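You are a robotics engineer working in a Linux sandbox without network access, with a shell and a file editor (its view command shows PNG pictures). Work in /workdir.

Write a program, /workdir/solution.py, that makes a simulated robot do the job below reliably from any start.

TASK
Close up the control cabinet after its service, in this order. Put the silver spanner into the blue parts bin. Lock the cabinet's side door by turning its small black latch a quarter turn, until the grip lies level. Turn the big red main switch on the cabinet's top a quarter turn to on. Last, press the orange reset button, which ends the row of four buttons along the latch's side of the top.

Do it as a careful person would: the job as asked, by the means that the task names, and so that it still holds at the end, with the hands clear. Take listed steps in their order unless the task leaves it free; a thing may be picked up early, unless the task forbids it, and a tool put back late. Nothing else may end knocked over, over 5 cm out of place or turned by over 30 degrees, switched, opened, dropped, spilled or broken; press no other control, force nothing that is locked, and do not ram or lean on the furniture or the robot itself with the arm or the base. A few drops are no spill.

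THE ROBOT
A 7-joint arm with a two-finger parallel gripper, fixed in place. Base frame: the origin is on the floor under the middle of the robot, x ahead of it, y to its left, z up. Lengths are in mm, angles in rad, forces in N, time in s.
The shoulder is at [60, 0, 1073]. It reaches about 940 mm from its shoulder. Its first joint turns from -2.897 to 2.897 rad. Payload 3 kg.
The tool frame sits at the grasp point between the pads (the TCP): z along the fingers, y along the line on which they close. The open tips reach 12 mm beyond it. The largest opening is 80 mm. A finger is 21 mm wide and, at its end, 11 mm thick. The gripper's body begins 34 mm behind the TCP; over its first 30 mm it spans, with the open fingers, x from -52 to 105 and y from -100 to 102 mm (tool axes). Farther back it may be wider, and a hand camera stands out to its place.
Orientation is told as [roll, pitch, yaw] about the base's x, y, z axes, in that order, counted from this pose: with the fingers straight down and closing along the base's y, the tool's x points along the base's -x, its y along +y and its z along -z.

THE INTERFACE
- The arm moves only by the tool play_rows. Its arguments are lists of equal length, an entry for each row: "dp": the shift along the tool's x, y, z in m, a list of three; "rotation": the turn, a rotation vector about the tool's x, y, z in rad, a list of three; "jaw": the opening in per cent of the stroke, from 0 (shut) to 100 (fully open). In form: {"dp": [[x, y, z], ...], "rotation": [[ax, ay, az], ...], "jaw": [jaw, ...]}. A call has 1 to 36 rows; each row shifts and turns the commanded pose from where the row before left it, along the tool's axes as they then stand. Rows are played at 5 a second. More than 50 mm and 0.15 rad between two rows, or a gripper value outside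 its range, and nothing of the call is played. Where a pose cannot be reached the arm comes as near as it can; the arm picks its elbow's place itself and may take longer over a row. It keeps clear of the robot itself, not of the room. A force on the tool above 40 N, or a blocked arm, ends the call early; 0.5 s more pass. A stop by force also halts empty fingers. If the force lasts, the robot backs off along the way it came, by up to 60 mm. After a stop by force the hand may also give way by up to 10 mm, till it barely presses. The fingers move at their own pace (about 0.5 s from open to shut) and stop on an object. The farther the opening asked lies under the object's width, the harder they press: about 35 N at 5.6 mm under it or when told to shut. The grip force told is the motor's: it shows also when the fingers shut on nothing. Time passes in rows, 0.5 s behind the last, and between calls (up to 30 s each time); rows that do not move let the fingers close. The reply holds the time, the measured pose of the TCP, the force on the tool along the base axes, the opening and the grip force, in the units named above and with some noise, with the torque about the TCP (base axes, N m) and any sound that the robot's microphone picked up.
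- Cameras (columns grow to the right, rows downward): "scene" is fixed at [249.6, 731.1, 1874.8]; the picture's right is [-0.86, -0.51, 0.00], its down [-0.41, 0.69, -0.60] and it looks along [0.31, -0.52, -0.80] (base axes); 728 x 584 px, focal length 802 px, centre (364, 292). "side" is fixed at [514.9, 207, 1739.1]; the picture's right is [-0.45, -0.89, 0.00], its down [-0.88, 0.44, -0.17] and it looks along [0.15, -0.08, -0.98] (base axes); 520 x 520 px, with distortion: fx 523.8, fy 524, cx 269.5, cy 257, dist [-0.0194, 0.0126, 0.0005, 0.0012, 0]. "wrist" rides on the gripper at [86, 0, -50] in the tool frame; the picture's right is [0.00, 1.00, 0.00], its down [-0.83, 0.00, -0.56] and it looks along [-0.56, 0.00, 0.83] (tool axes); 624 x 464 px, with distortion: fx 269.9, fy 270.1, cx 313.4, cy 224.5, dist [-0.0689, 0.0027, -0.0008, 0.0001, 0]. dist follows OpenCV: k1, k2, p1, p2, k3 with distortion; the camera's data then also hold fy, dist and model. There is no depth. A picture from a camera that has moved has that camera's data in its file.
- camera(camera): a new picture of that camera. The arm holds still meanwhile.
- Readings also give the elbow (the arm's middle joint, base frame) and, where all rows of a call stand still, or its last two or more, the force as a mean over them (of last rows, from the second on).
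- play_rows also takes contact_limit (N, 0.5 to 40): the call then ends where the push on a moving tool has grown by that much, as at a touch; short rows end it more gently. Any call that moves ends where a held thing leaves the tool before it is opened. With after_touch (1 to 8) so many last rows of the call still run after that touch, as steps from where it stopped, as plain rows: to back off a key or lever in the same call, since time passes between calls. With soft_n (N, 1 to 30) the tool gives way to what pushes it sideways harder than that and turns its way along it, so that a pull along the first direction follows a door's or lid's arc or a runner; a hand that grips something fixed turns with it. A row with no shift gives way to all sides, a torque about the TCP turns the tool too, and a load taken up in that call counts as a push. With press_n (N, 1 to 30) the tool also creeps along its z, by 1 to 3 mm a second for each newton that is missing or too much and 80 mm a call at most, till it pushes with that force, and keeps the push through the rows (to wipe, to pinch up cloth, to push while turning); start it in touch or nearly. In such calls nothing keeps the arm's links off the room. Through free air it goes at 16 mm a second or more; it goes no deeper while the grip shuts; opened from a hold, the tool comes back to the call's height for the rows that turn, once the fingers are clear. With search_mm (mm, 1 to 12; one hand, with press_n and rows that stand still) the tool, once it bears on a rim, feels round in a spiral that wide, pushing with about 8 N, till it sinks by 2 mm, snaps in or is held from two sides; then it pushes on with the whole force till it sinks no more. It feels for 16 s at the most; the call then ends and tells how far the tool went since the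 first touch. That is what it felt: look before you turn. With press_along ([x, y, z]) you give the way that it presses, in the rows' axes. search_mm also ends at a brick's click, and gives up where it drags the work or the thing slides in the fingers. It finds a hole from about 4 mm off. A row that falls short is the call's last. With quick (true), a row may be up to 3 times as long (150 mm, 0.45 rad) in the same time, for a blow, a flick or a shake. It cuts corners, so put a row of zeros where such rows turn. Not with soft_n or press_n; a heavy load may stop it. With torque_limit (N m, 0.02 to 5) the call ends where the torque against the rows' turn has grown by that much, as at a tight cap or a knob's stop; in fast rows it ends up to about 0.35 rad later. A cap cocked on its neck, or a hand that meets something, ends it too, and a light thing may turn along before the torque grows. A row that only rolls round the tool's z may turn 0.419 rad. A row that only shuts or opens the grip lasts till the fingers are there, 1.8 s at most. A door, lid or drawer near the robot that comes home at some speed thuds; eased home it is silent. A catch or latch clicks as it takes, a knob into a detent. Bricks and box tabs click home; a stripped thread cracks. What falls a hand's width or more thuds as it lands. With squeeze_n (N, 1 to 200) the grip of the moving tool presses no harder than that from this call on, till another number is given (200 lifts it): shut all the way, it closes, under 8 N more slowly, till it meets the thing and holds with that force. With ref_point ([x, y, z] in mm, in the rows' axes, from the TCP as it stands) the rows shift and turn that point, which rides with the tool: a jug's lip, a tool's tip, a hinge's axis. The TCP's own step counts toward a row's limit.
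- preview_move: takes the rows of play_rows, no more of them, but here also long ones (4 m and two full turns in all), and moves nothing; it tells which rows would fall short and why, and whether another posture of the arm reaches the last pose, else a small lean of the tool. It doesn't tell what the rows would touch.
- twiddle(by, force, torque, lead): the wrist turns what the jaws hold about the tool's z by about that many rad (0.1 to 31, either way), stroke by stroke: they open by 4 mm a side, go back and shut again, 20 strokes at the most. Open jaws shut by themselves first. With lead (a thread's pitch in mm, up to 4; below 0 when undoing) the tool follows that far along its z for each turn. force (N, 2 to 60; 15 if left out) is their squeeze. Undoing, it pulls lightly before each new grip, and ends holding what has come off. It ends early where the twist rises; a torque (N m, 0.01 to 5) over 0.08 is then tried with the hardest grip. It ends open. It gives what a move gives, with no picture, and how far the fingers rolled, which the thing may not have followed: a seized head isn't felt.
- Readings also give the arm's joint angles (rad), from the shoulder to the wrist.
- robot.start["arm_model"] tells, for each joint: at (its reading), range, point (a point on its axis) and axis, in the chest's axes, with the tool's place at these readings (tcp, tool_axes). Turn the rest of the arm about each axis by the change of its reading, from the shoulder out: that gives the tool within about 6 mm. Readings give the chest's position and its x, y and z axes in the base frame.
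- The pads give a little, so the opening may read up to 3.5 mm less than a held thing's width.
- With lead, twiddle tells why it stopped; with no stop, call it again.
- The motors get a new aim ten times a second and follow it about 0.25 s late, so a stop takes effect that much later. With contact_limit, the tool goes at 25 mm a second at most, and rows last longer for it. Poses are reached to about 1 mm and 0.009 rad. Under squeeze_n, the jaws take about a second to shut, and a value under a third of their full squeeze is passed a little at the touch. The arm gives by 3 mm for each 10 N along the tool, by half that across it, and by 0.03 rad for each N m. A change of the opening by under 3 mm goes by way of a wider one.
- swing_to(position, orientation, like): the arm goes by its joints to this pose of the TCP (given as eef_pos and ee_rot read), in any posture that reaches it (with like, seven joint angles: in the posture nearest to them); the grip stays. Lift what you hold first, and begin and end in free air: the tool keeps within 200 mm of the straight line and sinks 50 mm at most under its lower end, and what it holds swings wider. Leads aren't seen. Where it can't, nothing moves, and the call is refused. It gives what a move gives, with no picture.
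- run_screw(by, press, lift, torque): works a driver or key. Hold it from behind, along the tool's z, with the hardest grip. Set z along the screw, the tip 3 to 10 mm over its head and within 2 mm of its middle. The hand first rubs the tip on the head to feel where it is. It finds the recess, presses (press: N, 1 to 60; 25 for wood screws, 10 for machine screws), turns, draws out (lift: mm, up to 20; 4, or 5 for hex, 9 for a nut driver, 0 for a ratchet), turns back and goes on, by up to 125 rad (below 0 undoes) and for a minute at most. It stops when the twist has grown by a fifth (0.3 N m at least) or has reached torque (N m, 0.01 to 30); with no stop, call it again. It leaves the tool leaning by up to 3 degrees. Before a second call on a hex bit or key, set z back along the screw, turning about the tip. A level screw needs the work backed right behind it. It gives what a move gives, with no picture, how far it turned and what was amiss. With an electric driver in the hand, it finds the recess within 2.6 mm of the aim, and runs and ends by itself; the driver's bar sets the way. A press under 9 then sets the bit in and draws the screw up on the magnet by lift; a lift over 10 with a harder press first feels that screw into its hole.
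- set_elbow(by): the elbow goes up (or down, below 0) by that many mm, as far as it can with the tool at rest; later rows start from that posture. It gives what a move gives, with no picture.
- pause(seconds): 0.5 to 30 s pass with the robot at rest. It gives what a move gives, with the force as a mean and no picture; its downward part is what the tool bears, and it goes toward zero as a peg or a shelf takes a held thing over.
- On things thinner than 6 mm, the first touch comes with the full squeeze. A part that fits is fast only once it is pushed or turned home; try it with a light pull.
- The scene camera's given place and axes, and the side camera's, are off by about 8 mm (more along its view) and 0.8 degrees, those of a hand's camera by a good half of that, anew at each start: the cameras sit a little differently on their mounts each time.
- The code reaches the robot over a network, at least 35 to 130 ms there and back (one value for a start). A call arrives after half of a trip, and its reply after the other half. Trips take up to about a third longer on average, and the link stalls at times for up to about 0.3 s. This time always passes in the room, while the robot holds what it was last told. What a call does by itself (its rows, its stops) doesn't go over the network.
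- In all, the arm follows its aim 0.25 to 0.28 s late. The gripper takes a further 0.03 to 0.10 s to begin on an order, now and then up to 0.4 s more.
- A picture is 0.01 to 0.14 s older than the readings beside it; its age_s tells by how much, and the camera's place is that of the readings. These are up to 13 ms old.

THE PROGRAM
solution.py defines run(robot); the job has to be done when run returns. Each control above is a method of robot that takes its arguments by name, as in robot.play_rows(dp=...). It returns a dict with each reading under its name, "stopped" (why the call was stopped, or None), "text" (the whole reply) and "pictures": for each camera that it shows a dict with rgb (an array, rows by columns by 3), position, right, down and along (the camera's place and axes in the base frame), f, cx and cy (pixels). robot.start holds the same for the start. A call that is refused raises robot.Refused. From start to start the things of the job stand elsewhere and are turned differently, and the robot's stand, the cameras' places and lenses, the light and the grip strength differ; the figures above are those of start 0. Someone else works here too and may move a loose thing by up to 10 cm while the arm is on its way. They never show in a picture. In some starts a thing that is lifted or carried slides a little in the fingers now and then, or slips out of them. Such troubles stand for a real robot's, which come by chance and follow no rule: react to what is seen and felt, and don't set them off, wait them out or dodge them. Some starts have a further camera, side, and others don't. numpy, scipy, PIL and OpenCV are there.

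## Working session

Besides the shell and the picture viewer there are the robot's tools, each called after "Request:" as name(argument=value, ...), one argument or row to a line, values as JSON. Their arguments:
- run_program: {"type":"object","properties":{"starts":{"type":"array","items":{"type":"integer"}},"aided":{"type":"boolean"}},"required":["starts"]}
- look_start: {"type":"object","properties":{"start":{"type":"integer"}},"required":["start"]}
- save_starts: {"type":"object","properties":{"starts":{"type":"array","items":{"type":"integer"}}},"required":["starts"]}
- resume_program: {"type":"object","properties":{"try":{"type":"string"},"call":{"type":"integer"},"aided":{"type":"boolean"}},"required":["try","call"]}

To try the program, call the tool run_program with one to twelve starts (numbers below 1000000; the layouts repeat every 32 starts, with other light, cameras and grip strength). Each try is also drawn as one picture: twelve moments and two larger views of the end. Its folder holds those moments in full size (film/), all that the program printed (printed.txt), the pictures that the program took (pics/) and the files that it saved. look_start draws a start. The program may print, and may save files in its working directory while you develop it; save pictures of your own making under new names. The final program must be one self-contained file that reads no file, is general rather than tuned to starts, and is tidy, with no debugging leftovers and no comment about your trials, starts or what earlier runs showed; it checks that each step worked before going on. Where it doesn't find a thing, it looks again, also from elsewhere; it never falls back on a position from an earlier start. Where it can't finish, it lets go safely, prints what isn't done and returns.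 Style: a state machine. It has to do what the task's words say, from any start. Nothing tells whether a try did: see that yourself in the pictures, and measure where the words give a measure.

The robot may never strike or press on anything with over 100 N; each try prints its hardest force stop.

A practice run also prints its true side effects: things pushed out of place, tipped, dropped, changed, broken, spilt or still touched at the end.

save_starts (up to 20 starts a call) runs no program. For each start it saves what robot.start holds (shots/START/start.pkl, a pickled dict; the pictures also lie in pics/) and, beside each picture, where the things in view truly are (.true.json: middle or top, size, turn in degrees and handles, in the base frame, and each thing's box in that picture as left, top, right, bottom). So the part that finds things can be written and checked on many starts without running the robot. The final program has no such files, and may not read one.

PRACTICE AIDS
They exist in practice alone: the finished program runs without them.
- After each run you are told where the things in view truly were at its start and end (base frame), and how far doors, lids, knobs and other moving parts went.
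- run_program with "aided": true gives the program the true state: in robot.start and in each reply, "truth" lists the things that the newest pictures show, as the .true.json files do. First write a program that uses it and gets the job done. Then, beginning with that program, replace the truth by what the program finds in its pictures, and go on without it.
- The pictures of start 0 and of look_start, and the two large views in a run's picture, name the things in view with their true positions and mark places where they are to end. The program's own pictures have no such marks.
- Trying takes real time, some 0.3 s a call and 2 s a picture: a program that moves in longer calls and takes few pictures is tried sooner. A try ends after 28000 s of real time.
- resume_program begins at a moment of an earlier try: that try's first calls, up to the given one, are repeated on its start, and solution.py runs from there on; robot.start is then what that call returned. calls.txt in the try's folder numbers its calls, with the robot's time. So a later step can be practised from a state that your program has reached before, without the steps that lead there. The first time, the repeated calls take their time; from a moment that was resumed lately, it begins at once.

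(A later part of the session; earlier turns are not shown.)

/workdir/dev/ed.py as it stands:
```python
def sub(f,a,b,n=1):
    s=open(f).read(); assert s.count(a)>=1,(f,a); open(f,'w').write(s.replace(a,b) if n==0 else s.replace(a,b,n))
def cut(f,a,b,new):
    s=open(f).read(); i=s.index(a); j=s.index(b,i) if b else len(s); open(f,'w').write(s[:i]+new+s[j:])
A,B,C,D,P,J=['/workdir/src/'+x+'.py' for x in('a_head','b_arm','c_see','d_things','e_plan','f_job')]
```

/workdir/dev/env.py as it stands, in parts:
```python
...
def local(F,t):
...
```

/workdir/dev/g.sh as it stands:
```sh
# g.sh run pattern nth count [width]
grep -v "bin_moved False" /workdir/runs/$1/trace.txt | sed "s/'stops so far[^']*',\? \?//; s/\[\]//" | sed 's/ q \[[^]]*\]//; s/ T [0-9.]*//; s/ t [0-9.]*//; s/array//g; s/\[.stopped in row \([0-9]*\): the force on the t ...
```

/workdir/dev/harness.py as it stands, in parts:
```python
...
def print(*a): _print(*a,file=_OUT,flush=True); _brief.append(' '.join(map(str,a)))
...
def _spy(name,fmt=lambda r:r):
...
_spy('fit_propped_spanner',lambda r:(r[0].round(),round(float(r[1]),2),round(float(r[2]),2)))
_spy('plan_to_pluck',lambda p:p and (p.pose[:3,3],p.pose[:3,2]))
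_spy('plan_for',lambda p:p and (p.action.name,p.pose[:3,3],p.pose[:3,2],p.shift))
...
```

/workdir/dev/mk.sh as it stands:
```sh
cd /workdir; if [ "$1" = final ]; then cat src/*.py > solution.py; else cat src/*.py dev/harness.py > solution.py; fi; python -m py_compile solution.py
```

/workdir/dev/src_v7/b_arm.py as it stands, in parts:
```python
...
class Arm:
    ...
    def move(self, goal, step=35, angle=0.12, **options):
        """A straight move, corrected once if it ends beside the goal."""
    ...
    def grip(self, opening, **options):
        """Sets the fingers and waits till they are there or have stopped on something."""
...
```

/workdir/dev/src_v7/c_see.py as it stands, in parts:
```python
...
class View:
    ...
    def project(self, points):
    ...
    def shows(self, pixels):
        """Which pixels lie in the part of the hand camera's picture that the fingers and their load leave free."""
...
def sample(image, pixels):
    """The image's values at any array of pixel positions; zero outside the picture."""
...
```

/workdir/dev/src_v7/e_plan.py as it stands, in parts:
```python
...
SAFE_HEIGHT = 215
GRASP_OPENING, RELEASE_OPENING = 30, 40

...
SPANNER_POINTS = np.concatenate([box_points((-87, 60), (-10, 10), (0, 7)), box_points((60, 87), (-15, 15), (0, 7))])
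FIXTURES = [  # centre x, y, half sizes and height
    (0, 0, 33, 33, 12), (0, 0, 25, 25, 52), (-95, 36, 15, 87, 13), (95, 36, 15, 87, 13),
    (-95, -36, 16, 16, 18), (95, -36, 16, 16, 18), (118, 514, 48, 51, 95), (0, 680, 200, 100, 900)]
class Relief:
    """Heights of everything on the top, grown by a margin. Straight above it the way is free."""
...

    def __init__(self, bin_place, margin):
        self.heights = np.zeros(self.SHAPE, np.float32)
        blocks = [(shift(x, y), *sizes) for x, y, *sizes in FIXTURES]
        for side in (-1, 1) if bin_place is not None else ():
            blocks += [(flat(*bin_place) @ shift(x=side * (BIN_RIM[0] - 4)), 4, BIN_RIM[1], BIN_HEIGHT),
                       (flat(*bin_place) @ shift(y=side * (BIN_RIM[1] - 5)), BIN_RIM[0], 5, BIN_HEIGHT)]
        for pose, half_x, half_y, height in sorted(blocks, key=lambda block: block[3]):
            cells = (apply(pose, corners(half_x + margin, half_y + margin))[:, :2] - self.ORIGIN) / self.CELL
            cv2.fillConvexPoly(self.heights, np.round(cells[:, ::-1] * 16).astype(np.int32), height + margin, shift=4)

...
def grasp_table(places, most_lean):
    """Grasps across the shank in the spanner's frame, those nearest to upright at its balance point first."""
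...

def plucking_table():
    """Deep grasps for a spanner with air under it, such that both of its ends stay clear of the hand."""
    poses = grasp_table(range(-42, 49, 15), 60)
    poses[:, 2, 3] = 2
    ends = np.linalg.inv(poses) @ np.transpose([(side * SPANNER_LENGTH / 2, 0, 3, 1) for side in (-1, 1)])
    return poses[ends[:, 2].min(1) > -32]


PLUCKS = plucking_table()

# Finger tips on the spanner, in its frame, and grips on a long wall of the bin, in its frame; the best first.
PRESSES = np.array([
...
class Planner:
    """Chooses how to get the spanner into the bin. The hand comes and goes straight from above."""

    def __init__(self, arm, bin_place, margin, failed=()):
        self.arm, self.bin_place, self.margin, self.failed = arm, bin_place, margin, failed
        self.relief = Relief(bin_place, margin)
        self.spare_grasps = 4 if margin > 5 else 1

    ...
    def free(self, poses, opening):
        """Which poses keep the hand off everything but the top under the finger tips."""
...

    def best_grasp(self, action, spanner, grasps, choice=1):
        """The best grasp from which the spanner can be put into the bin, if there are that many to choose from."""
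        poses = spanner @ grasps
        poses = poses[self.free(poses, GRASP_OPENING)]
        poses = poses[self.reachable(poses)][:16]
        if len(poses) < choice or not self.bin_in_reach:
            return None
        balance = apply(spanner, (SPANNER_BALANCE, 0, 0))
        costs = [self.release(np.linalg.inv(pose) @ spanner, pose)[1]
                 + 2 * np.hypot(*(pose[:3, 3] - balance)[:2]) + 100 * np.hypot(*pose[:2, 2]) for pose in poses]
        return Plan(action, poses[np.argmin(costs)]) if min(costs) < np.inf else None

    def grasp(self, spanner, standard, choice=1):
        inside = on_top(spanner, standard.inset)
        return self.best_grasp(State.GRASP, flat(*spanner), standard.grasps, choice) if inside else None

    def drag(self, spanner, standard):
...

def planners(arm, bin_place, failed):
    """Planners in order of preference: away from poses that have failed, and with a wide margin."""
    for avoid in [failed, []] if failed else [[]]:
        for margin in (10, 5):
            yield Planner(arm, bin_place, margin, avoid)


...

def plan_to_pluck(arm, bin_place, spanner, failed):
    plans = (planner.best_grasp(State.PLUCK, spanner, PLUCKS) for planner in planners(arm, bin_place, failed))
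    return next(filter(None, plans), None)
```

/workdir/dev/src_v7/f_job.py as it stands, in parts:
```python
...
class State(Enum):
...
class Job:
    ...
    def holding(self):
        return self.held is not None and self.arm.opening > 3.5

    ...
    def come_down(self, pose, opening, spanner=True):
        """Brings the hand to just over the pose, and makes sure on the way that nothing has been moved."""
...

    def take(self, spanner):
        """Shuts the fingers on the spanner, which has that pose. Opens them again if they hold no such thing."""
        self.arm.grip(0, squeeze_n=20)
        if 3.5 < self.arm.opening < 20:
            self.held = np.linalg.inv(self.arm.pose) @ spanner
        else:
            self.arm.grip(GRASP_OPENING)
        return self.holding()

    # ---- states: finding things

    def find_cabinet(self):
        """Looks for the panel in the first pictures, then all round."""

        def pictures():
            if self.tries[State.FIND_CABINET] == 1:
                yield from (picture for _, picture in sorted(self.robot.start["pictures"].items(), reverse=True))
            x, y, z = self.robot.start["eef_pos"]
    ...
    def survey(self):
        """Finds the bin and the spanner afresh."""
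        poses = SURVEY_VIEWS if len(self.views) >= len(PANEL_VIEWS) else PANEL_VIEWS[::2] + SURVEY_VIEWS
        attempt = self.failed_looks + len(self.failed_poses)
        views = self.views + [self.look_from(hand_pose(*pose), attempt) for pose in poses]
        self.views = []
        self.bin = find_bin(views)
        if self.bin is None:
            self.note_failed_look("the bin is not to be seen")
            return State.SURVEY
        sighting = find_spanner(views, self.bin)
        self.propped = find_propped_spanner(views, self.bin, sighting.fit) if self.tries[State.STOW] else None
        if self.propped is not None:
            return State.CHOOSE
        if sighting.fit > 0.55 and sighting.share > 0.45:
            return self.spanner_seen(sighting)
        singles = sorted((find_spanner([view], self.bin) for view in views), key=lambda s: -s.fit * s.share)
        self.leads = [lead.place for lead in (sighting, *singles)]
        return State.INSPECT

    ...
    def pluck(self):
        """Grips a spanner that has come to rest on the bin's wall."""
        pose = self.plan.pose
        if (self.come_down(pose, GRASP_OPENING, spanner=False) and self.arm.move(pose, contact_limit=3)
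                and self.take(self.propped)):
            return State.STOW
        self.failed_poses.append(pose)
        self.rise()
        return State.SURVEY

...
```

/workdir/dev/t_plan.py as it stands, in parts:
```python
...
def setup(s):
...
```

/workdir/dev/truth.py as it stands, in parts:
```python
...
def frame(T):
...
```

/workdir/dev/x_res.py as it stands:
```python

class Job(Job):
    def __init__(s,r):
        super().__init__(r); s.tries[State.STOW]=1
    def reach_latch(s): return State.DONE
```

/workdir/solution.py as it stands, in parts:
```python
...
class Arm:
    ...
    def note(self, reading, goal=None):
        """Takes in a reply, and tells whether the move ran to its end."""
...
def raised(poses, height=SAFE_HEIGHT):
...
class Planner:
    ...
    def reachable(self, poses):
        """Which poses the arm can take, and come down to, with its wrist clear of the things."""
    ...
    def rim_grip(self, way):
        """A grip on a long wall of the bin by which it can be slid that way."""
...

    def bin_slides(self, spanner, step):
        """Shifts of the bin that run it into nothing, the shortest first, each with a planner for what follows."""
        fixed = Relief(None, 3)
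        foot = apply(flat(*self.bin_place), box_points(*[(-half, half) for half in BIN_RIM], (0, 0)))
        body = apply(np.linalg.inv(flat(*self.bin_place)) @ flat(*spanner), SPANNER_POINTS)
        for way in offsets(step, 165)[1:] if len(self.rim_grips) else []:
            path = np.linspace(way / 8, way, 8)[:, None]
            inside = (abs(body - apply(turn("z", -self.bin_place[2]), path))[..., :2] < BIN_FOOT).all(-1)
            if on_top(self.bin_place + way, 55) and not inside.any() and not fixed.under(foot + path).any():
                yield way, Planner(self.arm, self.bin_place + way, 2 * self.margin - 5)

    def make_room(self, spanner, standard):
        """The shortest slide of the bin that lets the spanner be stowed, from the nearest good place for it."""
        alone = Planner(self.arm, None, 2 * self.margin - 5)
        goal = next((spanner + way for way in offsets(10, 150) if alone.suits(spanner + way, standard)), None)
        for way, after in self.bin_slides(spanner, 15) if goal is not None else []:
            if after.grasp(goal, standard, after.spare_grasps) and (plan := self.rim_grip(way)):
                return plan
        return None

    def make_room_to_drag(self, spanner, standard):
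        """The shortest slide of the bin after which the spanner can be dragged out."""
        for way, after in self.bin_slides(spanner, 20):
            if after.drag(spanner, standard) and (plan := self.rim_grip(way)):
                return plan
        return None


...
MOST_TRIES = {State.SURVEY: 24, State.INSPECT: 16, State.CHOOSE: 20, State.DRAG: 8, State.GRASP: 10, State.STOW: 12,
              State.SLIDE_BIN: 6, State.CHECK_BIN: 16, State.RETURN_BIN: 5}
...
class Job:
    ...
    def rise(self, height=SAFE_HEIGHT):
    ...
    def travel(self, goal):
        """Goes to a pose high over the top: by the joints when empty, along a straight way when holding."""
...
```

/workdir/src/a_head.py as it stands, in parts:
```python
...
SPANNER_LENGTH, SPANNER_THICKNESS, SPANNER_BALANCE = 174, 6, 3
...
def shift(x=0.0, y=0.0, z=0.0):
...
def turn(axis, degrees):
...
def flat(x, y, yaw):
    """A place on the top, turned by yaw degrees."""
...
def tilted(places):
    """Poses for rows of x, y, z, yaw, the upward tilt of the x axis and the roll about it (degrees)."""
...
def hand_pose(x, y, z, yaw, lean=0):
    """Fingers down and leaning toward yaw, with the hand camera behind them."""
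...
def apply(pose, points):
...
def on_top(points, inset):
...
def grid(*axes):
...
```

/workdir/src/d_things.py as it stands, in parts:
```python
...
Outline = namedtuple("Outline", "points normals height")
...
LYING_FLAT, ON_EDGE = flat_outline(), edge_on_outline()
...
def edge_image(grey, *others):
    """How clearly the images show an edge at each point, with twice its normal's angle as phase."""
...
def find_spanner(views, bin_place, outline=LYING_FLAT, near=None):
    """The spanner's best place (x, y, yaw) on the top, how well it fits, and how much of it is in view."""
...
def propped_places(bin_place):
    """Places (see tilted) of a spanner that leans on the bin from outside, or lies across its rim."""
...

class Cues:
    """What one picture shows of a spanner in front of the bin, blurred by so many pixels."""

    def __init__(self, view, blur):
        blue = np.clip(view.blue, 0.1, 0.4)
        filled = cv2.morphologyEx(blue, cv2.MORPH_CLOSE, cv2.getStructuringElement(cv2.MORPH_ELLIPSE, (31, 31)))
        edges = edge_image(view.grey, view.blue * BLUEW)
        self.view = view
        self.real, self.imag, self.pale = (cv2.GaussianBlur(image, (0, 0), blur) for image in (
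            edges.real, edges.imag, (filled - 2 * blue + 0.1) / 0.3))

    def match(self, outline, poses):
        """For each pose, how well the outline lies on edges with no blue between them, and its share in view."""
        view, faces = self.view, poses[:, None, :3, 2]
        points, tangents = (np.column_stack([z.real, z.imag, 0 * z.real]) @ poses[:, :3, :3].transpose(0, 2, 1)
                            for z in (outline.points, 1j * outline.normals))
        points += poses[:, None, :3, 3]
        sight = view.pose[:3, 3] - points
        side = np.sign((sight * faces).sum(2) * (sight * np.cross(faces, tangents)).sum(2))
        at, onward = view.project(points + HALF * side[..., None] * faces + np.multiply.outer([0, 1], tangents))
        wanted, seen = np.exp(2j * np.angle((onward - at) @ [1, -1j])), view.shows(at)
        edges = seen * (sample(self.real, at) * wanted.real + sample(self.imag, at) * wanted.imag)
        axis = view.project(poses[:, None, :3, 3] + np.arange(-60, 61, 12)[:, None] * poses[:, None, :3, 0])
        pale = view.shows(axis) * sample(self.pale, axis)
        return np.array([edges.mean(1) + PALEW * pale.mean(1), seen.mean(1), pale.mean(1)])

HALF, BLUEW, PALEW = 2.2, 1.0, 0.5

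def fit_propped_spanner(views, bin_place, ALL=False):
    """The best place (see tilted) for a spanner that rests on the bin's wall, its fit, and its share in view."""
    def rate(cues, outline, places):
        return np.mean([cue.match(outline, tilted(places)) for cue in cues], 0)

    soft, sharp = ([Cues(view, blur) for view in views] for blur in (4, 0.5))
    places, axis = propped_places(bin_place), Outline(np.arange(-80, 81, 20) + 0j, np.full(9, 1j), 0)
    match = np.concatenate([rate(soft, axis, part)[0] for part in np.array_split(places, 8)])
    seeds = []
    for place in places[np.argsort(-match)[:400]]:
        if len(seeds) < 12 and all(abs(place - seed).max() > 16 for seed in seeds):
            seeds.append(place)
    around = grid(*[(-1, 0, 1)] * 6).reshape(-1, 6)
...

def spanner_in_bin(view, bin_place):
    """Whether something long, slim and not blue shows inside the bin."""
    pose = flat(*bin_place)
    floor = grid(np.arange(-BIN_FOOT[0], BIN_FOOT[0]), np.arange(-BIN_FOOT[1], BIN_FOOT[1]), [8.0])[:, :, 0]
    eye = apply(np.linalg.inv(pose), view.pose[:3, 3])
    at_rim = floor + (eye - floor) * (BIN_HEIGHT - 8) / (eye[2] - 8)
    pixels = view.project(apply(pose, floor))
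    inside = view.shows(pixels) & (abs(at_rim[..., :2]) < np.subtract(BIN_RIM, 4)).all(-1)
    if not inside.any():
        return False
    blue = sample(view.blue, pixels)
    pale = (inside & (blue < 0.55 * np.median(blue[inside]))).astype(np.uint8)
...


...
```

```bash
cd /workdir; export OMP_NUM_THREADS=1; cat > dev/t20.py <<'EOF'
from t_plan import *
import env
G=env.__dict__
def table(alongs,most,rolls=(0,),lim=-32):
    poses=grasp_table(alongs,most); poses[:,2,3]=2
    poses=np.concatenate([turn('x',r)@poses for r in rolls])
    ends = np.linalg.inv(poses) @ np.transpose([(side * SPANNER_LENGTH / 2, 0, 3, 1) for side in (-1, 1)])
    return poses[ends[:, 2].min(1) > lim]
tabs=dict(old=PLUCKS,ends=table(range(-78,79,13),80),roll=table(range(-78,79,13),80,(0,-30,30)))
rng=np.random.default_rng(int(sys.argv[1])); res={k:[] for k in tabs}
for s in map(int,sys.argv[2:]):
    arm,sp,b=setup(s); P=propped_places(b)
    # near side only
    rel=P[:,:2]-b[:2]; way=(sp[:2]-b[:2])/np.linalg.norm(sp[:2]-b[:2])
    lean=P[:,4]>0; head=np.column_stack([np.cos(np.radians(P[:,3])),np.sin(np.radians(P[:,3]))])
    P=P[lean&(head@way<-0.5)&(rel@way>60)]
    for p in P[rng.choice(len(P),6)]:
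        pose=tilted(p[None])[0]; line=[]
        for k,t in tabs.items():
            G['PLUCKS']=t; t0=time.time(); pl=plan_to_pluck(arm,b,pose,[]); res[k].append(pl is not None)
            line.append(f"{k}:"+('-' if pl is None else f"{apply(np.linalg.inv(pose),pl.pose[:3,3])[0]:.0f}/{np.degrees(np.arccos(-pl.pose[2,2])):.0f}")+f"({time.time()-t0:.0f}s)")
        print(s,b.round(),p.round(),*line,flush=True)
print({k:np.mean(v) for k,v in res.items()})
EOF
cd dev; (python t20.py 1 15 0 3 5 > /tmp/a.txt & python t20.py 2 8 12 20 27 > /tmp/b.txt; wait); cat /tmp/a.txt /tmp/b.txt
```

```text
15 [  3. 386. -90.] [ -60.  255.   34. -315.   23.   -0.] old:-12/33(3s) ends:-26/23(3s) roll:-0/37(4s)
15 [  3. 386. -90.] [  46.  262.   52. -225.   36.   -0.] old:-(0s) ends:-(0s) roll:0/38(4s)
15 [  3. 386. -90.] [  72.  274.   68. -235.   51.   -0.] old:-(0s) ends:-(0s) roll:-0/39(4s)
15 [  3. 386. -90.] [  92.  259.   65. -275.   49.   -0.] old:3/29(4s) ends:0/29(5s) roll:0/29(5s)
15 [  3. 386. -90.] [ -81.  296.   76. -215.   61.   -0.] old:-(0s) ends:78/1(4s) roll:78/1(5s)
15 [  3. 386. -90.] [ -63.  248.   58. -260.   42.   -0.] old:3/22(5s) ends:-0/22(5s) roll:-0/22(5s)
0 [ 57. 356. -90.] [  84.  261.   73. -320.   57.   -0.] old:-(0s) ends:-(0s) roll:-(0s)
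0 [ 57. 356. -90.] [ 125.  198.   19. -280.   12.   -0.] old:3/12(2s) ends:0/12(2s) roll:0/12(3s)
0 [ 57. 356. -90.] [ -10.  217.   58. -270.   42.   -0.] old:3/22(3s) ends:13/22(4s) roll:13/22(3s)
0 [ 57. 356. -90.] [   4.  273.   85. -245.   77.   -0.] old:-(0s) ends:78/7(3s) roll:78/7(2s)
0 [ 57. 356. -90.] [  94.  245.   68. -305.   51.   -0.] old:-(0s) ends:-65/41(1s) roll:13/39(1s)
0 [ 57. 356. -90.] [  62.  208.   19. -240.   12.   -0.] old:-12/12(1s) ends:-13/12(1s) roll:-13/12(1s)
3 [-32. 402.  66.] [-58. 324.  85.  96.  77.   0.] old:-(0s) ends:78/17(2s) roll:78/17(2s)
3 [-32. 402.  66.] [ 60. 296.  58. 126.  42.   0.] old:-(0s) ends:-(0s) roll:-(0s)
3 [-32. 402.  66.] [-93. 284.  63.  56.  46.   0.] old:3/26(2s) ends:13/26(2s) roll:13/26(2s)
3 [-32. 402.  66.] [-38. 236.  19.  86.  12.   0.] old:3/2(2s) ends:0/2(2s) roll:0/2(2s)
3 [-32. 402.  66.] [-27. 226.  19.  61.  12.   0.] old:3/2(1s) ends:0/2(2s) roll:0/2(2s)
3 [-32. 402.  66.] [-11. 282.  76.  76.  61.   0.] old:-12/51(1s) ends:-13/51(1s) roll:-13/51(1s)
5 [-33. 371. -54.] [-103.  277.   80.   86.   67.    0.] old:-(0s) ends:78/17(1s) roll:78/17(1s)
5 [-33. 371. -54.] [-128.  309.   80.  101.   67.    0.] old:-(0s) ends:78/27(1s) roll:78/27(1s)
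5 [-33. 371. -54.] [  38.  297.   73. -269.   57.   -0.] old:-(0s) ends:-(0s) roll:-(0s)
5 [-33. 371. -54.] [  33.  286.   73. -234.   57.   -0.] old:-(0s) ends:-(0s) roll:-(0s)
5 [-33. 371. -54.] [  48.  275.   65. -249.   49.   -0.] old:3/49(1s) ends:-0/49(1s) roll:-0/49(2s)
5 [-33. 371. -54.] [ -11.  273.   81. -244.   68.   -0.] old:-42/58(1s) ends:78/38(1s) roll:78/23(2s)
{'old': np.float64(0.5), 'ends': np.float64(0.75), 'roll': np.float64(0.8333333333333334)}
8 [ -23.  371. -126.] [ -60.  207.   34. -311.   23.   -0.] old:3/3(3s) ends:0/3(2s) roll:0/3(2s)
8 [ -23.  371. -126.] [  76.  278.   78. -251.   64.   -0.] old:-(0s) ends:-(0s) roll:-(0s)
8 [ -23.  371. -126.] [  56.  247.   78. -241.   64.   -0.] old:-(0s) ends:-(0s) roll:78/30(2s)
8 [ -23.  371. -126.] [  94.  250.   63. -251.   46.   -0.] old:-(0s) ends:-(0s) roll:-(0s)
8 [ -23.  371. -126.] [  98.  317.   78. -271.   64.   -0.] old:-(0s) ends:-(0s) roll:-(0s)
8 [ -23.  371. -126.] [ -23.  204.   52. -276.   36.   -0.] old:3/16(2s) ends:0/16(3s) roll:0/16(3s)
12 [ 43. 327. 136.] [  2. 182.  71. 111.  54.   0.] old:-42/54(3s) ends:-39/54(3s) roll:-39/54(3s)
12 [ 43. 327. 136.] [-66. 235.  71.  96.  54.   0.] old:-(0s) ends:-(0s) roll:-(0s)
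12 [ 43. 327. 136.] [-40. 195.  71.  71.  54.   0.] old:3/34(3s) ends:0/34(3s) roll:13/41(3s)
12 [ 43. 327. 136.] [ 15. 148.  63.  76.  46.   0.] old:33/16(3s) ends:26/36(3s) roll:26/36(4s)
12 [ 43. 327. 136.] [ 76. 228.  81. 131.  68.   0.] old:-(0s) ends:78/18(4s) roll:78/18(5s)
12 [ 43. 327. 136.] [ 58. 201.  76. 106.  61.   0.] old:-42/51(3s) ends:-39/51(3s) roll:-39/51(3s)
20 [ 33. 337. 180.] [-58. 205.  73.  60.  57.   0.] old:3/37(3s) ends:0/37(3s) roll:0/43(3s)
20 [ 33. 337. 180.] [ -8. 214.  85.  40.  77.   0.] old:-(0s) ends:65/7(5s) roll:65/7(5s)
20 [ 33. 337. 180.] [-65. 228.  52.  70.  36.   0.] old:-(0s) ends:-(0s) roll:-26/38(3s)
20 [ 33. 337. 180.] [ 11. 178.  63. 135.  46.   0.] old:-(0s) ends:-(0s) roll:13/36(4s)
20 [ 33. 337. 180.] [ 59. 212.  83. 140.  72.   0.] old:-(0s) ends:78/2(4s) roll:78/2(5s)
20 [ 33. 337. 180.] [ -5. 142.  34.  80.  23.   0.] old:3/3(4s) ends:0/3(3s) roll:0/3(4s)
27 [ -52.  381. -179.] [ -92.  222.   68. -294.   51.   -0.] old:3/31(1s) ends:0/31(1s) roll:0/31(3s)
27 [ -52.  381. -179.] [  39.  216.   58. -229.   42.   -0.] old:-(0s) ends:-(0s) roll:-(0s)
27 [ -52.  381. -179.] [   9.  232.   34. -204.   23.   -0.] old:-(0s) ends:-(0s) roll:-(0s)
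27 [ -52.  381. -179.] [ -44.  196.   44. -294.   30.   -0.] old:3/20(1s) ends:0/20(1s) roll:0/20(1s)
27 [ -52.  381. -179.] [ -73.  238.   76. -289.   61.   -0.] old:-(0s) ends:78/21(1s) roll:-13/55(1s)
27 [ -52.  381. -179.] [ -95.  219.   68. -284.   51.   -0.] old:18/31(1s) ends:13/31(1s) roll:13/31(3s)
{'old': np.float64(0.4583333333333333), 'ends': np.float64(0.625), 'roll': np.float64(0.75)}
```

```bash
cd /workdir; export OMP_NUM_THREADS=1; cat > dev/p4.py <<'EOF'
import sys; sys.path.insert(0,'dev')
from ed import *
cut(D,'class Cues','def spanner_in_bin','''class Cues:
    """What one picture shows of a spanner in front of the bin, blurred by so many pixels."""

    def __init__(self, view, blur):
        edges, blue = edge_image(view.grey, view.blue), np.clip((view.blue - 0.1) / 0.3, 0, 1)
        gaps = cv2.morphologyEx(blue, cv2.MORPH_BLACKHAT, cv2.getStructuringElement(cv2.MORPH_ELLIPSE, (31, 31)))
        self.view = view
        self.real, self.imag, self.gaps = (cv2.GaussianBlur(image, (0, 0), blur)
                                           for image in (edges.real, edges.imag, gaps - blue))

    def rate(self, outline, poses):
        """For each pose, how well the outline lies on edges, and how well the shank fills a gap in the blue."""
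        view, faces = self.view, poses[:, None, :3, 2]
        points, tangents = (np.column_stack([z.real, z.imag, 0 * z.real]) @ poses[:, :3, :3].transpose(0, 2, 1)
                            for z in (outline.points, 1j * outline.normals))
        points += poses[:, None, :3, 3]
        # Each point is taken on the face whose border stands against the background there.
        sight = view.pose[:3, 3] - points
        points += 2.2 * faces * np.sign((sight * faces).sum(2) * (sight * np.cross(faces, tangents)).sum(2))[..., None]
        at, onward = view.project([points, points + tangents])
        wanted = np.exp(2j * np.angle((onward - at) @ [1, -1j]))
        edges = view.shows(at) * (sample(self.real, at) * wanted.real + sample(self.imag, at) * wanted.imag)
        shank = view.project(poses[:, None, :3, 3] + np.arange(-60, 61, 12)[:, None] * poses[:, None, :3, 0])
        return edges.mean(1), (view.shows(shank) * sample(self.gaps, shank)).mean(1)


def fit_propped_spanner(views, bin_place):
    """The best place (see tilted) for a spanner that rests on the bin's wall, its score, and its gap in the blue."""

    def rate(cues, outline, places):
        edges, gap = np.mean([cue.rate(outline, tilted(places)) for cue in cues], 0)
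        return edges + gap / 2, gap

    soft, sharp = ([Cues(view, blur) for view in views] for blur in (4, 0.5))
    places, axis = propped_places(bin_place), Outline(np.arange(-80, 81, 20) + 0j, np.full(9, 1j), 0)
    scores = np.concatenate([rate(soft, axis, part)[0] for part in np.array_split(places, 8)])
    seeds = []
    for place in places[np.argsort(-scores)[:400]]:
        if len(seeds) < 8 and all(abs(place - seed).max() > 16 for seed in seeds):
            seeds.append(place)
    seeds += [seed * [1, 1, 1, 1, -1, 1] + [0, 0, 0, 180, 0, 0] for seed in seeds]
    around = grid(*[(-1, 0, 1)] * 6).reshape(-1, 6)
    around = around[abs(around).sum(1) < 3] * [1, 1, 1, 1, 1, 6]
    sparse, fits = Outline(LYING_FLAT.points[::3], LYING_FLAT.normals[::3], 0), []
    for place in seeds + [seed + [0, 0, 0, 0, 0, 90] for seed in seeds]:
        for step in (5, 5, 4, 4, 3, 3, 2, 2, 2, 1, 1, 1):
            scores, gaps = rate(sharp, sparse, place + step * around)
            place = place + step * around[scores.argmax()]
        fits.append((place, scores.max(), gaps[scores.argmax()]))
    return max(fits, key=lambda fit: fit[1])


def find_propped_spanner(views, bin_place):
    """The pose of a spanner that rests on the bin's wall, or None."""
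    place, score, gap = fit_propped_spanner(views, bin_place)
    found = place[2] > 20 and score > 0.45 and gap > 0.06
    return tilted(place[None])[0] @ shift(z=-SPANNER_THICKNESS / 2) if found else None


''')
sub(J,'find_propped_spanner(views, self.bin, sighting.fit) if','find_propped_spanner(views, self.bin) if')
sub(J,'''        sighting = find_spanner(views, self.bin)
        self.propped = find_propped_spanner(views, self.bin) if self.tries[State.STOW] else None
        if self.propped is not None:
            return State.CHOOSE
''','''        self.propped = find_propped_spanner(views, self.bin) if self.tries[State.STOW] else None
        if self.propped is not None:
            return State.CHOOSE
        sighting = find_spanner(views, self.bin)
''')
sub(P,'GRASP_OPENING, RELEASE_OPENING = 30, 40','GRASP_OPENING, WIDE_OPENING = 30, 40')
for f in (P,J): sub(f,'RELEASE_OPENING','WIDE_OPENING',0)
sub(P,'''    def __init__(self, bin_place, margin):
        self.heights = np.zeros(self.SHAPE, np.float32)
        blocks = [(shift(x, y), *sizes) for x, y, *sizes in FIXTURES]
''','''    def __init__(self, bin_place, margin, peaks=()):
        self.heights = np.zeros(self.SHAPE, np.float32)
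        blocks = [(shift(x, y), *sizes) for x, y, *sizes in FIXTURES] + [(shift(x, y), 0, 0, z) for x, y, z in peaks]
''')
cut(P,'def plucking_table','# Finger tips on the spanner','''# Deep grasps from all round, for a spanner with air under it.
PLUCKS = np.array([shift(along, 0, SPANNER_THICKNESS / 2) @ turn("x", roll) @ hand_pose(0, 0, -1, yaw, lean)
                   for along, roll, yaw, lean in sorted(
                       itertools.product(range(-78, 79, 13), range(0, 360, 15), (0, 180), range(-75, 76, 15)),
                       key=lambda choice: abs(choice[0]) + abs(choice[3]) / 2 + abs((choice[1] + 45) % 90 - 45))])

''')
sub(P,'''    def __init__(self, arm, bin_place, margin, failed=()):
        self.arm, self.bin_place, self.margin, self.failed = arm, bin_place, margin, failed
        self.relief = Relief(bin_place, margin)''','''    def __init__(self, arm, bin_place, margin, failed=(), peaks=()):
        self.arm, self.bin_place, self.margin, self.failed = arm, bin_place, margin, failed
        self.relief = Relief(bin_place, margin, peaks)''')
sub(P,'''    def best_grasp(self, action, spanner, grasps, choice=1):
        """The best grasp from which the spanner can be put into the bin, if there are that many to choose from."""
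        poses = spanner @ grasps
        poses = poses[self.free(poses, GRASP_OPENING)]
''','''    def best_grasp(self, action, spanner, grasps, opening, choice=1):
        """The best grasp from which the spanner can be put into the bin, if there are that many to choose from."""
        poses = spanner @ grasps
        poses = poses[(poses[:, 2, 2] < -0.4) & self.free(poses, opening)]
''')
sub(P,'''        inside = on_top(spanner, standard.inset)
        return self.best_grasp(State.GRASP, flat(*spanner), standard.grasps, choice) if inside else None
''','''        if not on_top(spanner, standard.inset):
            return None
        return self.best_grasp(State.GRASP, flat(*spanner), standard.grasps, GRASP_OPENING, choice)
''')
sub(P,'def planners(arm, bin_place, failed):','def planners(arm, bin_place, failed, peaks=()):')
sub(P,'yield Planner(arm, bin_place, margin, avoid)','yield Planner(arm, bin_place, margin, avoid, peaks)')
cut(P,'def plan_to_pluck',None,'''def plan_to_pluck(arm, bin_place, spanner, failed):
    """The best grasp of a spanner that rests on the bin's wall in that pose."""
    for planner in planners(arm, bin_place, failed, apply(spanner, SPANNER_POINTS)):
        if plan := planner.best_grasp(State.PLUCK, spanner, PLUCKS, WIDE_OPENING):
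            return plan
    return None


''')
sub(J,'self.arm.opening > 3.5','self.arm.opening > 2.5')
cut(J,'    def take(self','    # ---- states: finding','''    def take(self, spanner):
        """Shuts the fingers on the spanner, which has that pose. Opens them again if they hold no such thing."""
        before = self.arm.jaw
        self.arm.grip(0, squeeze_n=20)
        if 2.5 < self.arm.opening < before - 10:
            self.held = np.linalg.inv(self.arm.pose) @ spanner
        else:
            self.arm.grip(before)
        return self.holding()

''')
sub(J,'if (self.come_down(pose, GRASP_OPENING, spanner=False) and self.arm.move(pose, contact_limit=3)','if (self.come_down(pose, WIDE_OPENING, spanner=False) and self.arm.move(pose, contact_limit=3)')
EOF
python dev/p4.py; sed -i 's/RELEASE_OPENING/WIDE_OPENING/g' dev/x_*.py; cat > dev/t20.py <<'EOF'
from t_plan import *
rng=np.random.default_rng(int(sys.argv[1])); res=[]
for s in map(int,sys.argv[2:]):
    arm,sp,b=setup(s); P=propped_places(b)
    rel=P[:,:2]-b[:2]; way=(sp[:2]-b[:2])/np.linalg.norm(sp[:2]-b[:2])
    lean=P[:,4]>0; head=np.column_stack([np.cos(np.radians(P[:,3])),np.sin(np.radians(P[:,3]))])
    P=P[lean&(head@way<-0.5)&(rel@way>60)]
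    for p in P[rng.choice(len(P),6)]:
      line=[]
      for roll in (0,90):
        p[5]=roll; pose=tilted(p[None])[0]; t0=time.time(); pl=plan_to_pluck(arm,b,pose,[]); res.append(pl is not None)
        line.append(('-' if pl is None else f"{apply(np.linalg.inv(pose),pl.pose[:3,3])[0]:.0f}/{np.degrees(np.arccos(-pl.pose[2,2])):.0f}/r{np.degrees(np.arccos(abs(pl.pose[:3,1]@pose[:3,1]).clip(0,1))):.0f}")+f"({time.time()-t0:.0f}s)")
      print(s,b.round(),p.round()[:5],*line,flush=True)
print(np.mean(res))
EOF
cd dev; (python t20.py 1 15 0 3 5 > /tmp/a.txt & python t20.py 2 8 12 20 27 > /tmp/b.txt; wait); cat /tmp/a.txt /tmp/b.txt
```

```text
15 [  3. 386. -90.] [ -60.  255.   34. -315.   23.] -13/23/r0(4s) -13/27/r75(4s)
15 [  3. 386. -90.] [  46.  262.   52. -225.   36.] -(0s) -13/39/r75(4s)
15 [  3. 386. -90.] [  72.  274.   68. -235.   51.] -(0s) 0/38/r75(4s)
15 [  3. 386. -90.] [  92.  259.   65. -275.   49.] 13/34/r0(5s) 13/49/r90(4s)
15 [  3. 386. -90.] [ -81.  296.   76. -215.   61.] -(0s) 78/1/r90(4s)
15 [  3. 386. -90.] [ -63.  248.   58. -260.   42.] 13/27/r0(3s) 0/42/r90(3s)
0 [ 57. 356. -90.] [  84.  261.   73. -320.   57.] -(0s) 78/27/r90(2s)
0 [ 57. 356. -90.] [ 125.  198.   19. -280.   12.] 0/12/r0(1s) -0/12/r90(1s)
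0 [ 57. 356. -90.] [ -10.  217.   58. -270.   42.] 26/27/r0(2s) 0/42/r90(2s)
0 [ 57. 356. -90.] [   4.  273.   85. -245.   77.] 78/20/r90(2s) 78/17/r90(1s)
0 [ 57. 356. -90.] [  94.  245.   68. -305.   51.] -(0s) -13/38/r75(1s)
0 [ 57. 356. -90.] [  62.  208.   19. -240.   12.] 0/12/r0(2s) -13/12/r90(1s)
3 [-32. 402.  66.] [-58. 324.  85.  96.  77.] 78/29/r75(1s) 78/17/r90(1s)
3 [-32. 402.  66.] [ 60. 296.  58. 126.  42.] -(0s) -(0s)
3 [-32. 402.  66.] [-93. 284.  63.  56.  46.] 13/31/r0(1s) 0/46/r90(1s)
3 [-32. 402.  66.] [-38. 236.  19.  86.  12.] 13/3/r0(2s) 0/12/r90(1s)
3 [-32. 402.  66.] [-27. 226.  19.  61.  12.] 0/3/r0(1s) 0/12/r90(1s)
3 [-32. 402.  66.] [-11. 282.  76.  76.  61.] -0/46/r0(1s) -52/61/r90(1s)
5 [-33. 371. -54.] [-103.  277.   80.   86.   67.] -(0s) 78/23/r75(1s)
5 [-33. 371. -54.] [-128.  309.   80.  101.   67.] -(0s) 78/38/r75(1s)
5 [-33. 371. -54.] [  38.  297.   73. -269.   57.] -(0s) -(0s)
5 [-33. 371. -54.] [  33.  286.   73. -234.   57.] -(0s) -0/44/r75(1s)
5 [-33. 371. -54.] [  48.  275.   65. -249.   49.] -0/49/r0(1s) 13/64/r90(1s)
5 [-33. 371. -54.] [ -11.  273.   81. -244.   68.] -(0s) 78/24/r75(1s)
0.7291666666666666
8 [ -23.  371. -126.] [ -60.  207.   34. -311.   23.] 0/8/r0(3s) -0/23/r90(1s)
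8 [ -23.  371. -126.] [  76.  278.   78. -251.   64.] -(0s) -(0s)
8 [ -23.  371. -126.] [  56.  247.   78. -241.   64.] -(0s) 78/39/r60(1s)
8 [ -23.  371. -126.] [  94.  250.   63. -251.   46.] -(0s) -(0s)
8 [ -23.  371. -126.] [  98.  317.   78. -271.   64.] -(0s) -(0s)
8 [ -23.  371. -126.] [ -23.  204.   52. -276.   36.] 0/21/r0(1s) 0/36/r90(1s)
12 [ 43. 327. 136.] [  2. 182.  71. 111.  54.] -39/54/r0(2s) 78/6/r90(3s)
12 [ 43. 327. 136.] [-66. 235.  71.  96.  54.] -(0s) 78/10/r75(2s)
12 [ 43. 327. 136.] [-40. 195.  71.  71.  54.] 0/39/r0(2s) 0/41/r75(2s)
12 [ 43. 327. 136.] [ 15. 148.  63.  76.  46.] 13/31/r0(2s) 26/31/r90(3s)
12 [ 43. 327. 136.] [ 76. 228.  81. 131.  68.] 78/23/r75(2s) 78/10/r75(2s)
12 [ 43. 327. 136.] [ 58. 201.  76. 106.  61.] -26/61/r0(2s) 78/1/r90(2s)
20 [ 33. 337. 180.] [-58. 205.  73.  60.  57.] -(0s) -(0s)
20 [ 33. 337. 180.] [ -8. 214.  85.  40.  77.] 78/20/r90(2s) 78/2/r90(2s)
20 [ 33. 337. 180.] [-65. 228.  52.  70.  36.] -39/21/r0(2s) -26/25/r75(2s)
20 [ 33. 337. 180.] [ 11. 178.  63. 135.  46.] -(0s) -0/53/r60(2s)
20 [ 33. 337. 180.] [ 59. 212.  83. 140.  72.] 78/20/r75(2s) 78/12/r90(2s)
20 [ 33. 337. 180.] [ -5. 142.  34.  80.  23.] 13/8/r0(2s) -13/38/r90(2s)
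27 [ -52.  381. -179.] [ -92.  222.   68. -294.   51.] 13/36/r0(1s) 0/38/r75(1s)
27 [ -52.  381. -179.] [  39.  216.   58. -229.   42.] -(0s) -(0s)
27 [ -52.  381. -179.] [   9.  232.   34. -204.   23.] -(0s) -(0s)
27 [ -52.  381. -179.] [ -44.  196.   44. -294.   30.] 0/15/r0(1s) 13/30/r90(1s)
27 [ -52.  381. -179.] [ -73.  238.   76. -289.   61.] -(0s) 78/32/r75(1s)
27 [ -52.  381. -179.] [ -95.  219.   68. -284.   51.] 13/36/r0(1s) 13/38/r75(2s)
0.6666666666666666
```

```bash
cd /workdir; export OMP_NUM_THREADS=1; cat > dev/p5.py <<'EOF'
import sys; sys.path.insert(0,'dev')
from ed import *
sub(P,'''    def bin_slides(self, spanner, step):
        """Shifts of the bin that run it into nothing, the shortest first, each with a planner for what follows."""
''','''    def bin_slides(self, spanner, step):
        """Shifts of the bin that run it into nothing, the shortest first, each with a planner for what follows.

        The spanner is given by its pose; what counts is the part of it that is near the top."""
''')
sub(P,'''        body = apply(np.linalg.inv(flat(*self.bin_place)) @ flat(*spanner), SPANNER_POINTS)
''','''        body = apply(np.linalg.inv(flat(*self.bin_place)) @ spanner, SPANNER_POINTS)
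        body = body[body[:, 2] < 30]
''')
sub(P,'self.bin_slides(spanner, 15)','self.bin_slides(flat(*spanner), 15)')
sub(P,'self.bin_slides(spanner, 20)','self.bin_slides(flat(*spanner), 20)')
sub(P,'''

def planners(''','''
    def pluck(self, spanner):
        return self.best_grasp(State.PLUCK, spanner, PLUCKS, WIDE_OPENING)

    def let_down(self, spanner):
        """A slide of the bin away from the spanner that leans on it."""
        away = (self.bin_place - spanner[:3, 3]) * [1, 1, 0]
        for way, _ in self.bin_slides(spanner, 15):
            if way @ away > 55 * np.linalg.norm(away) and (plan := self.rim_grip(way)):
                return plan
        return None


def planners(''')
cut(P,'def plan_to_pluck',None,'''def plan_for_propped(arm, bin_place, spanner, failed):
    """The next step for a spanner that rests on the bin's wall in that pose."""
    for step in (Planner.pluck, Planner.let_down):
        for planner in planners(arm, bin_place, failed, apply(spanner, SPANNER_POINTS)):
            if plan := step(planner, spanner):
                return plan
    return None


''')
sub(J,'plan_to_pluck','plan_for_propped')
sub('dev/harness.py',"_spy('plan_to_pluck',lambda p:p and (p.pose[:3,3],p.pose[:3,2]))","_spy('plan_for_propped',lambda p:p and (p.action.name,p.pose[:3,3],p.pose[:3,2],p.shift))")
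sub('dev/t20.py','plan_to_pluck','plan_for_propped')
sub('dev/t20.py',"'-' if pl is None else ","'-' if pl is None else f'SLIDE{pl.shift}' if pl.shift is not None else ")
EOF
python dev/p5.py; cd dev; (python t20.py 1 15 0 3 5 > /tmp/a.txt & python t20.py 2 8 12 20 27 > /tmp/b.txt; wait); cat /tmp/a.txt /tmp/b.txt | grep -e SLIDE -e '-(' -e '^[01]\.'; cd ..; sh dev/mk.sh; cat dev/x_res.py >> solution.py
```

```text
15 [  3. 386. -90.] [  46.  262.   52. -225.   36.] -(1s) -13/39/r75(2s)
15 [  3. 386. -90.] [  72.  274.   68. -235.   51.] -(1s) 0/38/r75(2s)
15 [  3. 386. -90.] [ -81.  296.   76. -215.   61.] -(1s) 78/1/r90(2s)
0 [ 57. 356. -90.] [  84.  261.   73. -320.   57.] SLIDE[-120   30    0](0s) 78/27/r90(1s)
0 [ 57. 356. -90.] [  94.  245.   68. -305.   51.] SLIDE[-120   30    0](0s) -13/38/r75(1s)
3 [-32. 402.  66.] [ 60. 296.  58. 126.  42.] -(0s) -(1s)
5 [-33. 371. -54.] [-103.  277.   80.   86.   67.] -(0s) 78/23/r75(2s)
5 [-33. 371. -54.] [-128.  309.   80.  101.   67.] -(0s) 78/38/r75(1s)
5 [-33. 371. -54.] [  38.  297.   73. -269.   57.] SLIDE[-30  60   0](1s) SLIDE[-30  60   0](1s)
5 [-33. 371. -54.] [  33.  286.   73. -234.   57.] SLIDE[-30  60   0](0s) -0/44/r75(1s)
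5 [-33. 371. -54.] [ -11.  273.   81. -244.   68.] SLIDE[-30  60   0](1s) 78/24/r75(1s)
0.8541666666666666
8 [ -23.  371. -126.] [  76.  278.   78. -251.   64.] -(1s) -(0s)
8 [ -23.  371. -126.] [  56.  247.   78. -241.   64.] -(0s) 78/39/r60(1s)
8 [ -23.  371. -126.] [  94.  250.   63. -251.   46.] -(0s) -(0s)
8 [ -23.  371. -126.] [  98.  317.   78. -271.   64.] -(0s) -(0s)
12 [ 43. 327. 136.] [-66. 235.  71.  96.  54.] -(1s) 78/10/r75(3s)
20 [ 33. 337. 180.] [-58. 205.  73.  60.  57.] -(1s) -(1s)
20 [ 33. 337. 180.] [ 11. 178.  63. 135.  46.] -(1s) -0/53/r60(3s)
27 [ -52.  381. -179.] [  39.  216.   58. -229.   42.] SLIDE[-15  60   0](0s) SLIDE[-15  60   0](0s)
27 [ -52.  381. -179.] [   9.  232.   34. -204.   23.] SLIDE[ 0 60  0](0s) SLIDE[ 0 60  0](0s)
27 [ -52.  381. -179.] [ -73.  238.   76. -289.   61.] -(0s) 78/32/r75(1s)
0.75
```

Request:
resume_program(
  try="037_start239",
  call=37,
  aided=true,
)

```text
start 239: the program ran to its end; ended at 148 s after 36 calls; force stops 0; side effects: none; picture: runs/040_start239/film.png
truly, at the start (base frame, mm): spanner middle [615.0, 499.0, 734.0], turned 51.0 degrees; parts bin middle [570.0, 700.0, 792.0], turned -90.0 degrees; cabinet latch middle [416.0, 288.0, 602.0], turned to 0.0 degrees (shut 0.0, open 90.0); main switch middle [566.0, 315.0, 753.0], turned to 0.0 degrees (shut 0.0, open 90.0); reset button middle [472.0, 278.0, 743.0], slid to -0.0 (shut 0.0, open 4.0)
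truly, at the end (base frame, mm): spanner middle [544.0, 681.0, 738.0], turned -174.0 degrees; parts bin middle [570.0, 700.0, 792.0], turned -90.0 degrees; cabinet latch middle [416.0, 288.0, 602.0], turned to 0.0 degrees (shut 0.0, open 90.0); main switch middle [566.0, 315.0, 753.0], turned to 0.0 degrees (shut 0.0, open 90.0); reset button middle [472.0, 278.0, 743.0], slid to -0.0 (shut 0.0, open 4.0); top column stage middle [571.0, 974.0, 903.0], slid to -0.0 (shut -125.0, open 125.0); belt start button middle [472.0, 422.0, 738.0], slid to -0.0 (shut 0.0, open 4.0); lift up button middle [662.0, 422.0, 738.0], slid to -0.0 (shut 0.0, open 4.0); belt back button middle [472.0, 372.0, 738.0], slid to -0.0 (shut 0.0, open 4.0); lift down button middle [662.0, 372.0, 738.0], slid to -0.0 (shut 0.0, open 4.0); belt stop button middle [472.0, 322.0, 738.0], slid to -0.0 (shut 0.0, open 4.0); vacuum off button middle [662.0, 322.0, 738.0], slid to -0.0 (shut 0.0, open 4.0)
truly, parts that move: cabinet latch turns from 0 (shut) to 90 (open) degrees: 0 at the start, 0 to 0 on the way, 0 at the end; main switch turns from 0 (shut) to 90 (open) degrees: 0 at the start, 0 to 0 on the way, 0 at the end; reset button slides from 0 (shut) to 4 (open) mm: -0 at the start, -0 to -0 on the way, -0 at the end; top column stage slides from -125 (shut) to 125 (open) mm: -0 at the start, -0 to -0 on the way, -0 at the end; belt start button slides from 0 (shut) to 4 (open) mm: -0 at the start, -0 to -0 on the way, -0 at the end; lift up button slides from 0 (shut) to 4 (open) mm: -0 at the start, -0 to -0 on the way, -0 at the end; belt back button slides from 0 (shut) to 4 (open) mm: -0 at the start, -0 to -0 on the way, -0 at the end; lift down button slides from 0 (shut) to 4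 (open) mm: -0 at the start, -0 to -0 on the way, -0 at the end
.. PLUCK STOW [ner82] CHECK_BIN RETURN_BIN REACH_LATCH The cabinet is closed up.
```

```bash
cd /workdir; sh dev/g.sh 040_start239 ^SURVEY 1 40 200; cat > dev/x_prop.py <<'EOF'

MOST_TRIES.update({k:v+6 for k,v in MOST_TRIES.items()})
class Job(Job):
    drops=0
    def reach_latch(s): return State.DONE
    def stow(s):
        if s.drops>=DROPS or s.plan.action is State.PLUCK and s.drops>=DROPS-0: return super().stow()
        arm=s.arm; rng=np.random.default_rng(int(arm.reading['time_s']*10))
        P=propped_places(s.bin); pl=Planner(arm,s.bin,5)
        P=P[((P[:,4]>40)|((P[:,4]==0)&(rng.random()<.25)))&(P[:,1]<s.bin[1]+20)&(abs(P[:,0])<110)]; rng.shuffle(P); goal=None
        for p in P[:1500]:
            for flip in (0,180):
                g=shift(z=rng.uniform(12,40))@tilted(p[None])[0]@turn('z',flip)@turn('x',rng.uniform(-50,50))@np.linalg.inv(s.held)
                if g[2,2]<-.45 and pl.free(g[None],40)[0] and pl.reachable(g[None])[0]: goal=g; break
            if goal is not None: break
        if goal is None: _brief.append('<no prop>'); s.drops=9; return super().stow()
        s.drops+=1
        s.travel(raised(goal,250)); arm.move(goal,contact_limit=4); s.held=s.spanner=None; arm.grip(40); arm.note(s.robot.pause(seconds=1.5))
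        arm.move(goal@shift(z=-50),contact_limit=3); s.rise(260)
        T={t['name']:t for t in s.robot.r.camera(camera='scene')['truth']}; t=T.get('spanner')
        if t is not None: _brief.append(f"<{apply(np.linalg.inv(arm.frame@flat(*s.bin)),t['centre']).round()} tilt {t['tilt']}>")
        return State.CHECK_BIN
DROPS=2
EOF
sh dev/mk.sh; cat dev/x_prop.py >> solution.py
```

```text
SURVEY
 pic 3 ('spanner', ([ -6., 284., 76., 137., 93.])) ('parts bin', ([ 3., 387., 62., -90., 0.]))
 find_bin [ 2.03 386.64 269.13]
 fit_propped_spanner (([ -6., 284., 77., 133., 60., 78.]), 0.61, 0.42)
CHOOSE
 plan_for_propped ('PLUCK', ([-33.3 , 312.73, 144.22]), ([-0.02, -0.01, -1. ]), None)
PLUCK
 play_ 2 {'cl': 5} [-33.6 312.9 203.8] F [0.3, 0.7, 0.9] open 40.1 
 play_ 3 {'cl': 5} [-33.9 314.2 150.4] F [0.1, 0.4, -0.7] open 40.1 
 play_ 2 {'cl': 3} [-33.7 314.4 144.1] F [0.2, -0.6, 0.2] open 40.1 
 play_ 2 {'squeeze_n': 20} [-33.6 314.5 144.3] F [0.2, -0.7, 2.6] open 5.3 G 20.4 
 play_ 2 {'squeeze_n': 20} [-33.6 314.5 144.3] F [0.5, -1.1, 2.4] open 5.3 G 20.4 
STOW
 play_ 17 [-59.2 371.4 271.7] F [0.5, 0.1, -0.7] open 5.3 G 19.8 inhand [42. 0. 67.] vs [40. -1. 67.] tilt 107 vs 62
 pic 8 ('spanner', ([ 1., 372., 220., -179., 107.])) ('parts bin', ([ 3., 387., 62., -90., 0.]))
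 play_ 5 {'cl': 4} [-57.5 371. 137.4] F [0.5, -0.1, -0.9] open 5.3 G 19.8 inhand [42. 0. 68.] vs [40. -1. 67.] tilt 107 vs 62
 play_ 2 [-57.5 371. 137.5] F [-0.4, 0.4, 0.9] open 40.4 MOVED spanner [-27. -3. -77.]
CHECK_BIN
 play_ 5 [-57. 370.4 216.7] F [0.3, 0.2, -0.4] open 40.4 
 pic 9 ('spanner', ([ -23., 368., 8., -174., 179.])) ('parts bin', ([ 3., 387., 62., -90., 0.]))
 spanner_in_bin True
RETURN_BIN
REACH_LATCH
The cabinet is closed up.
```

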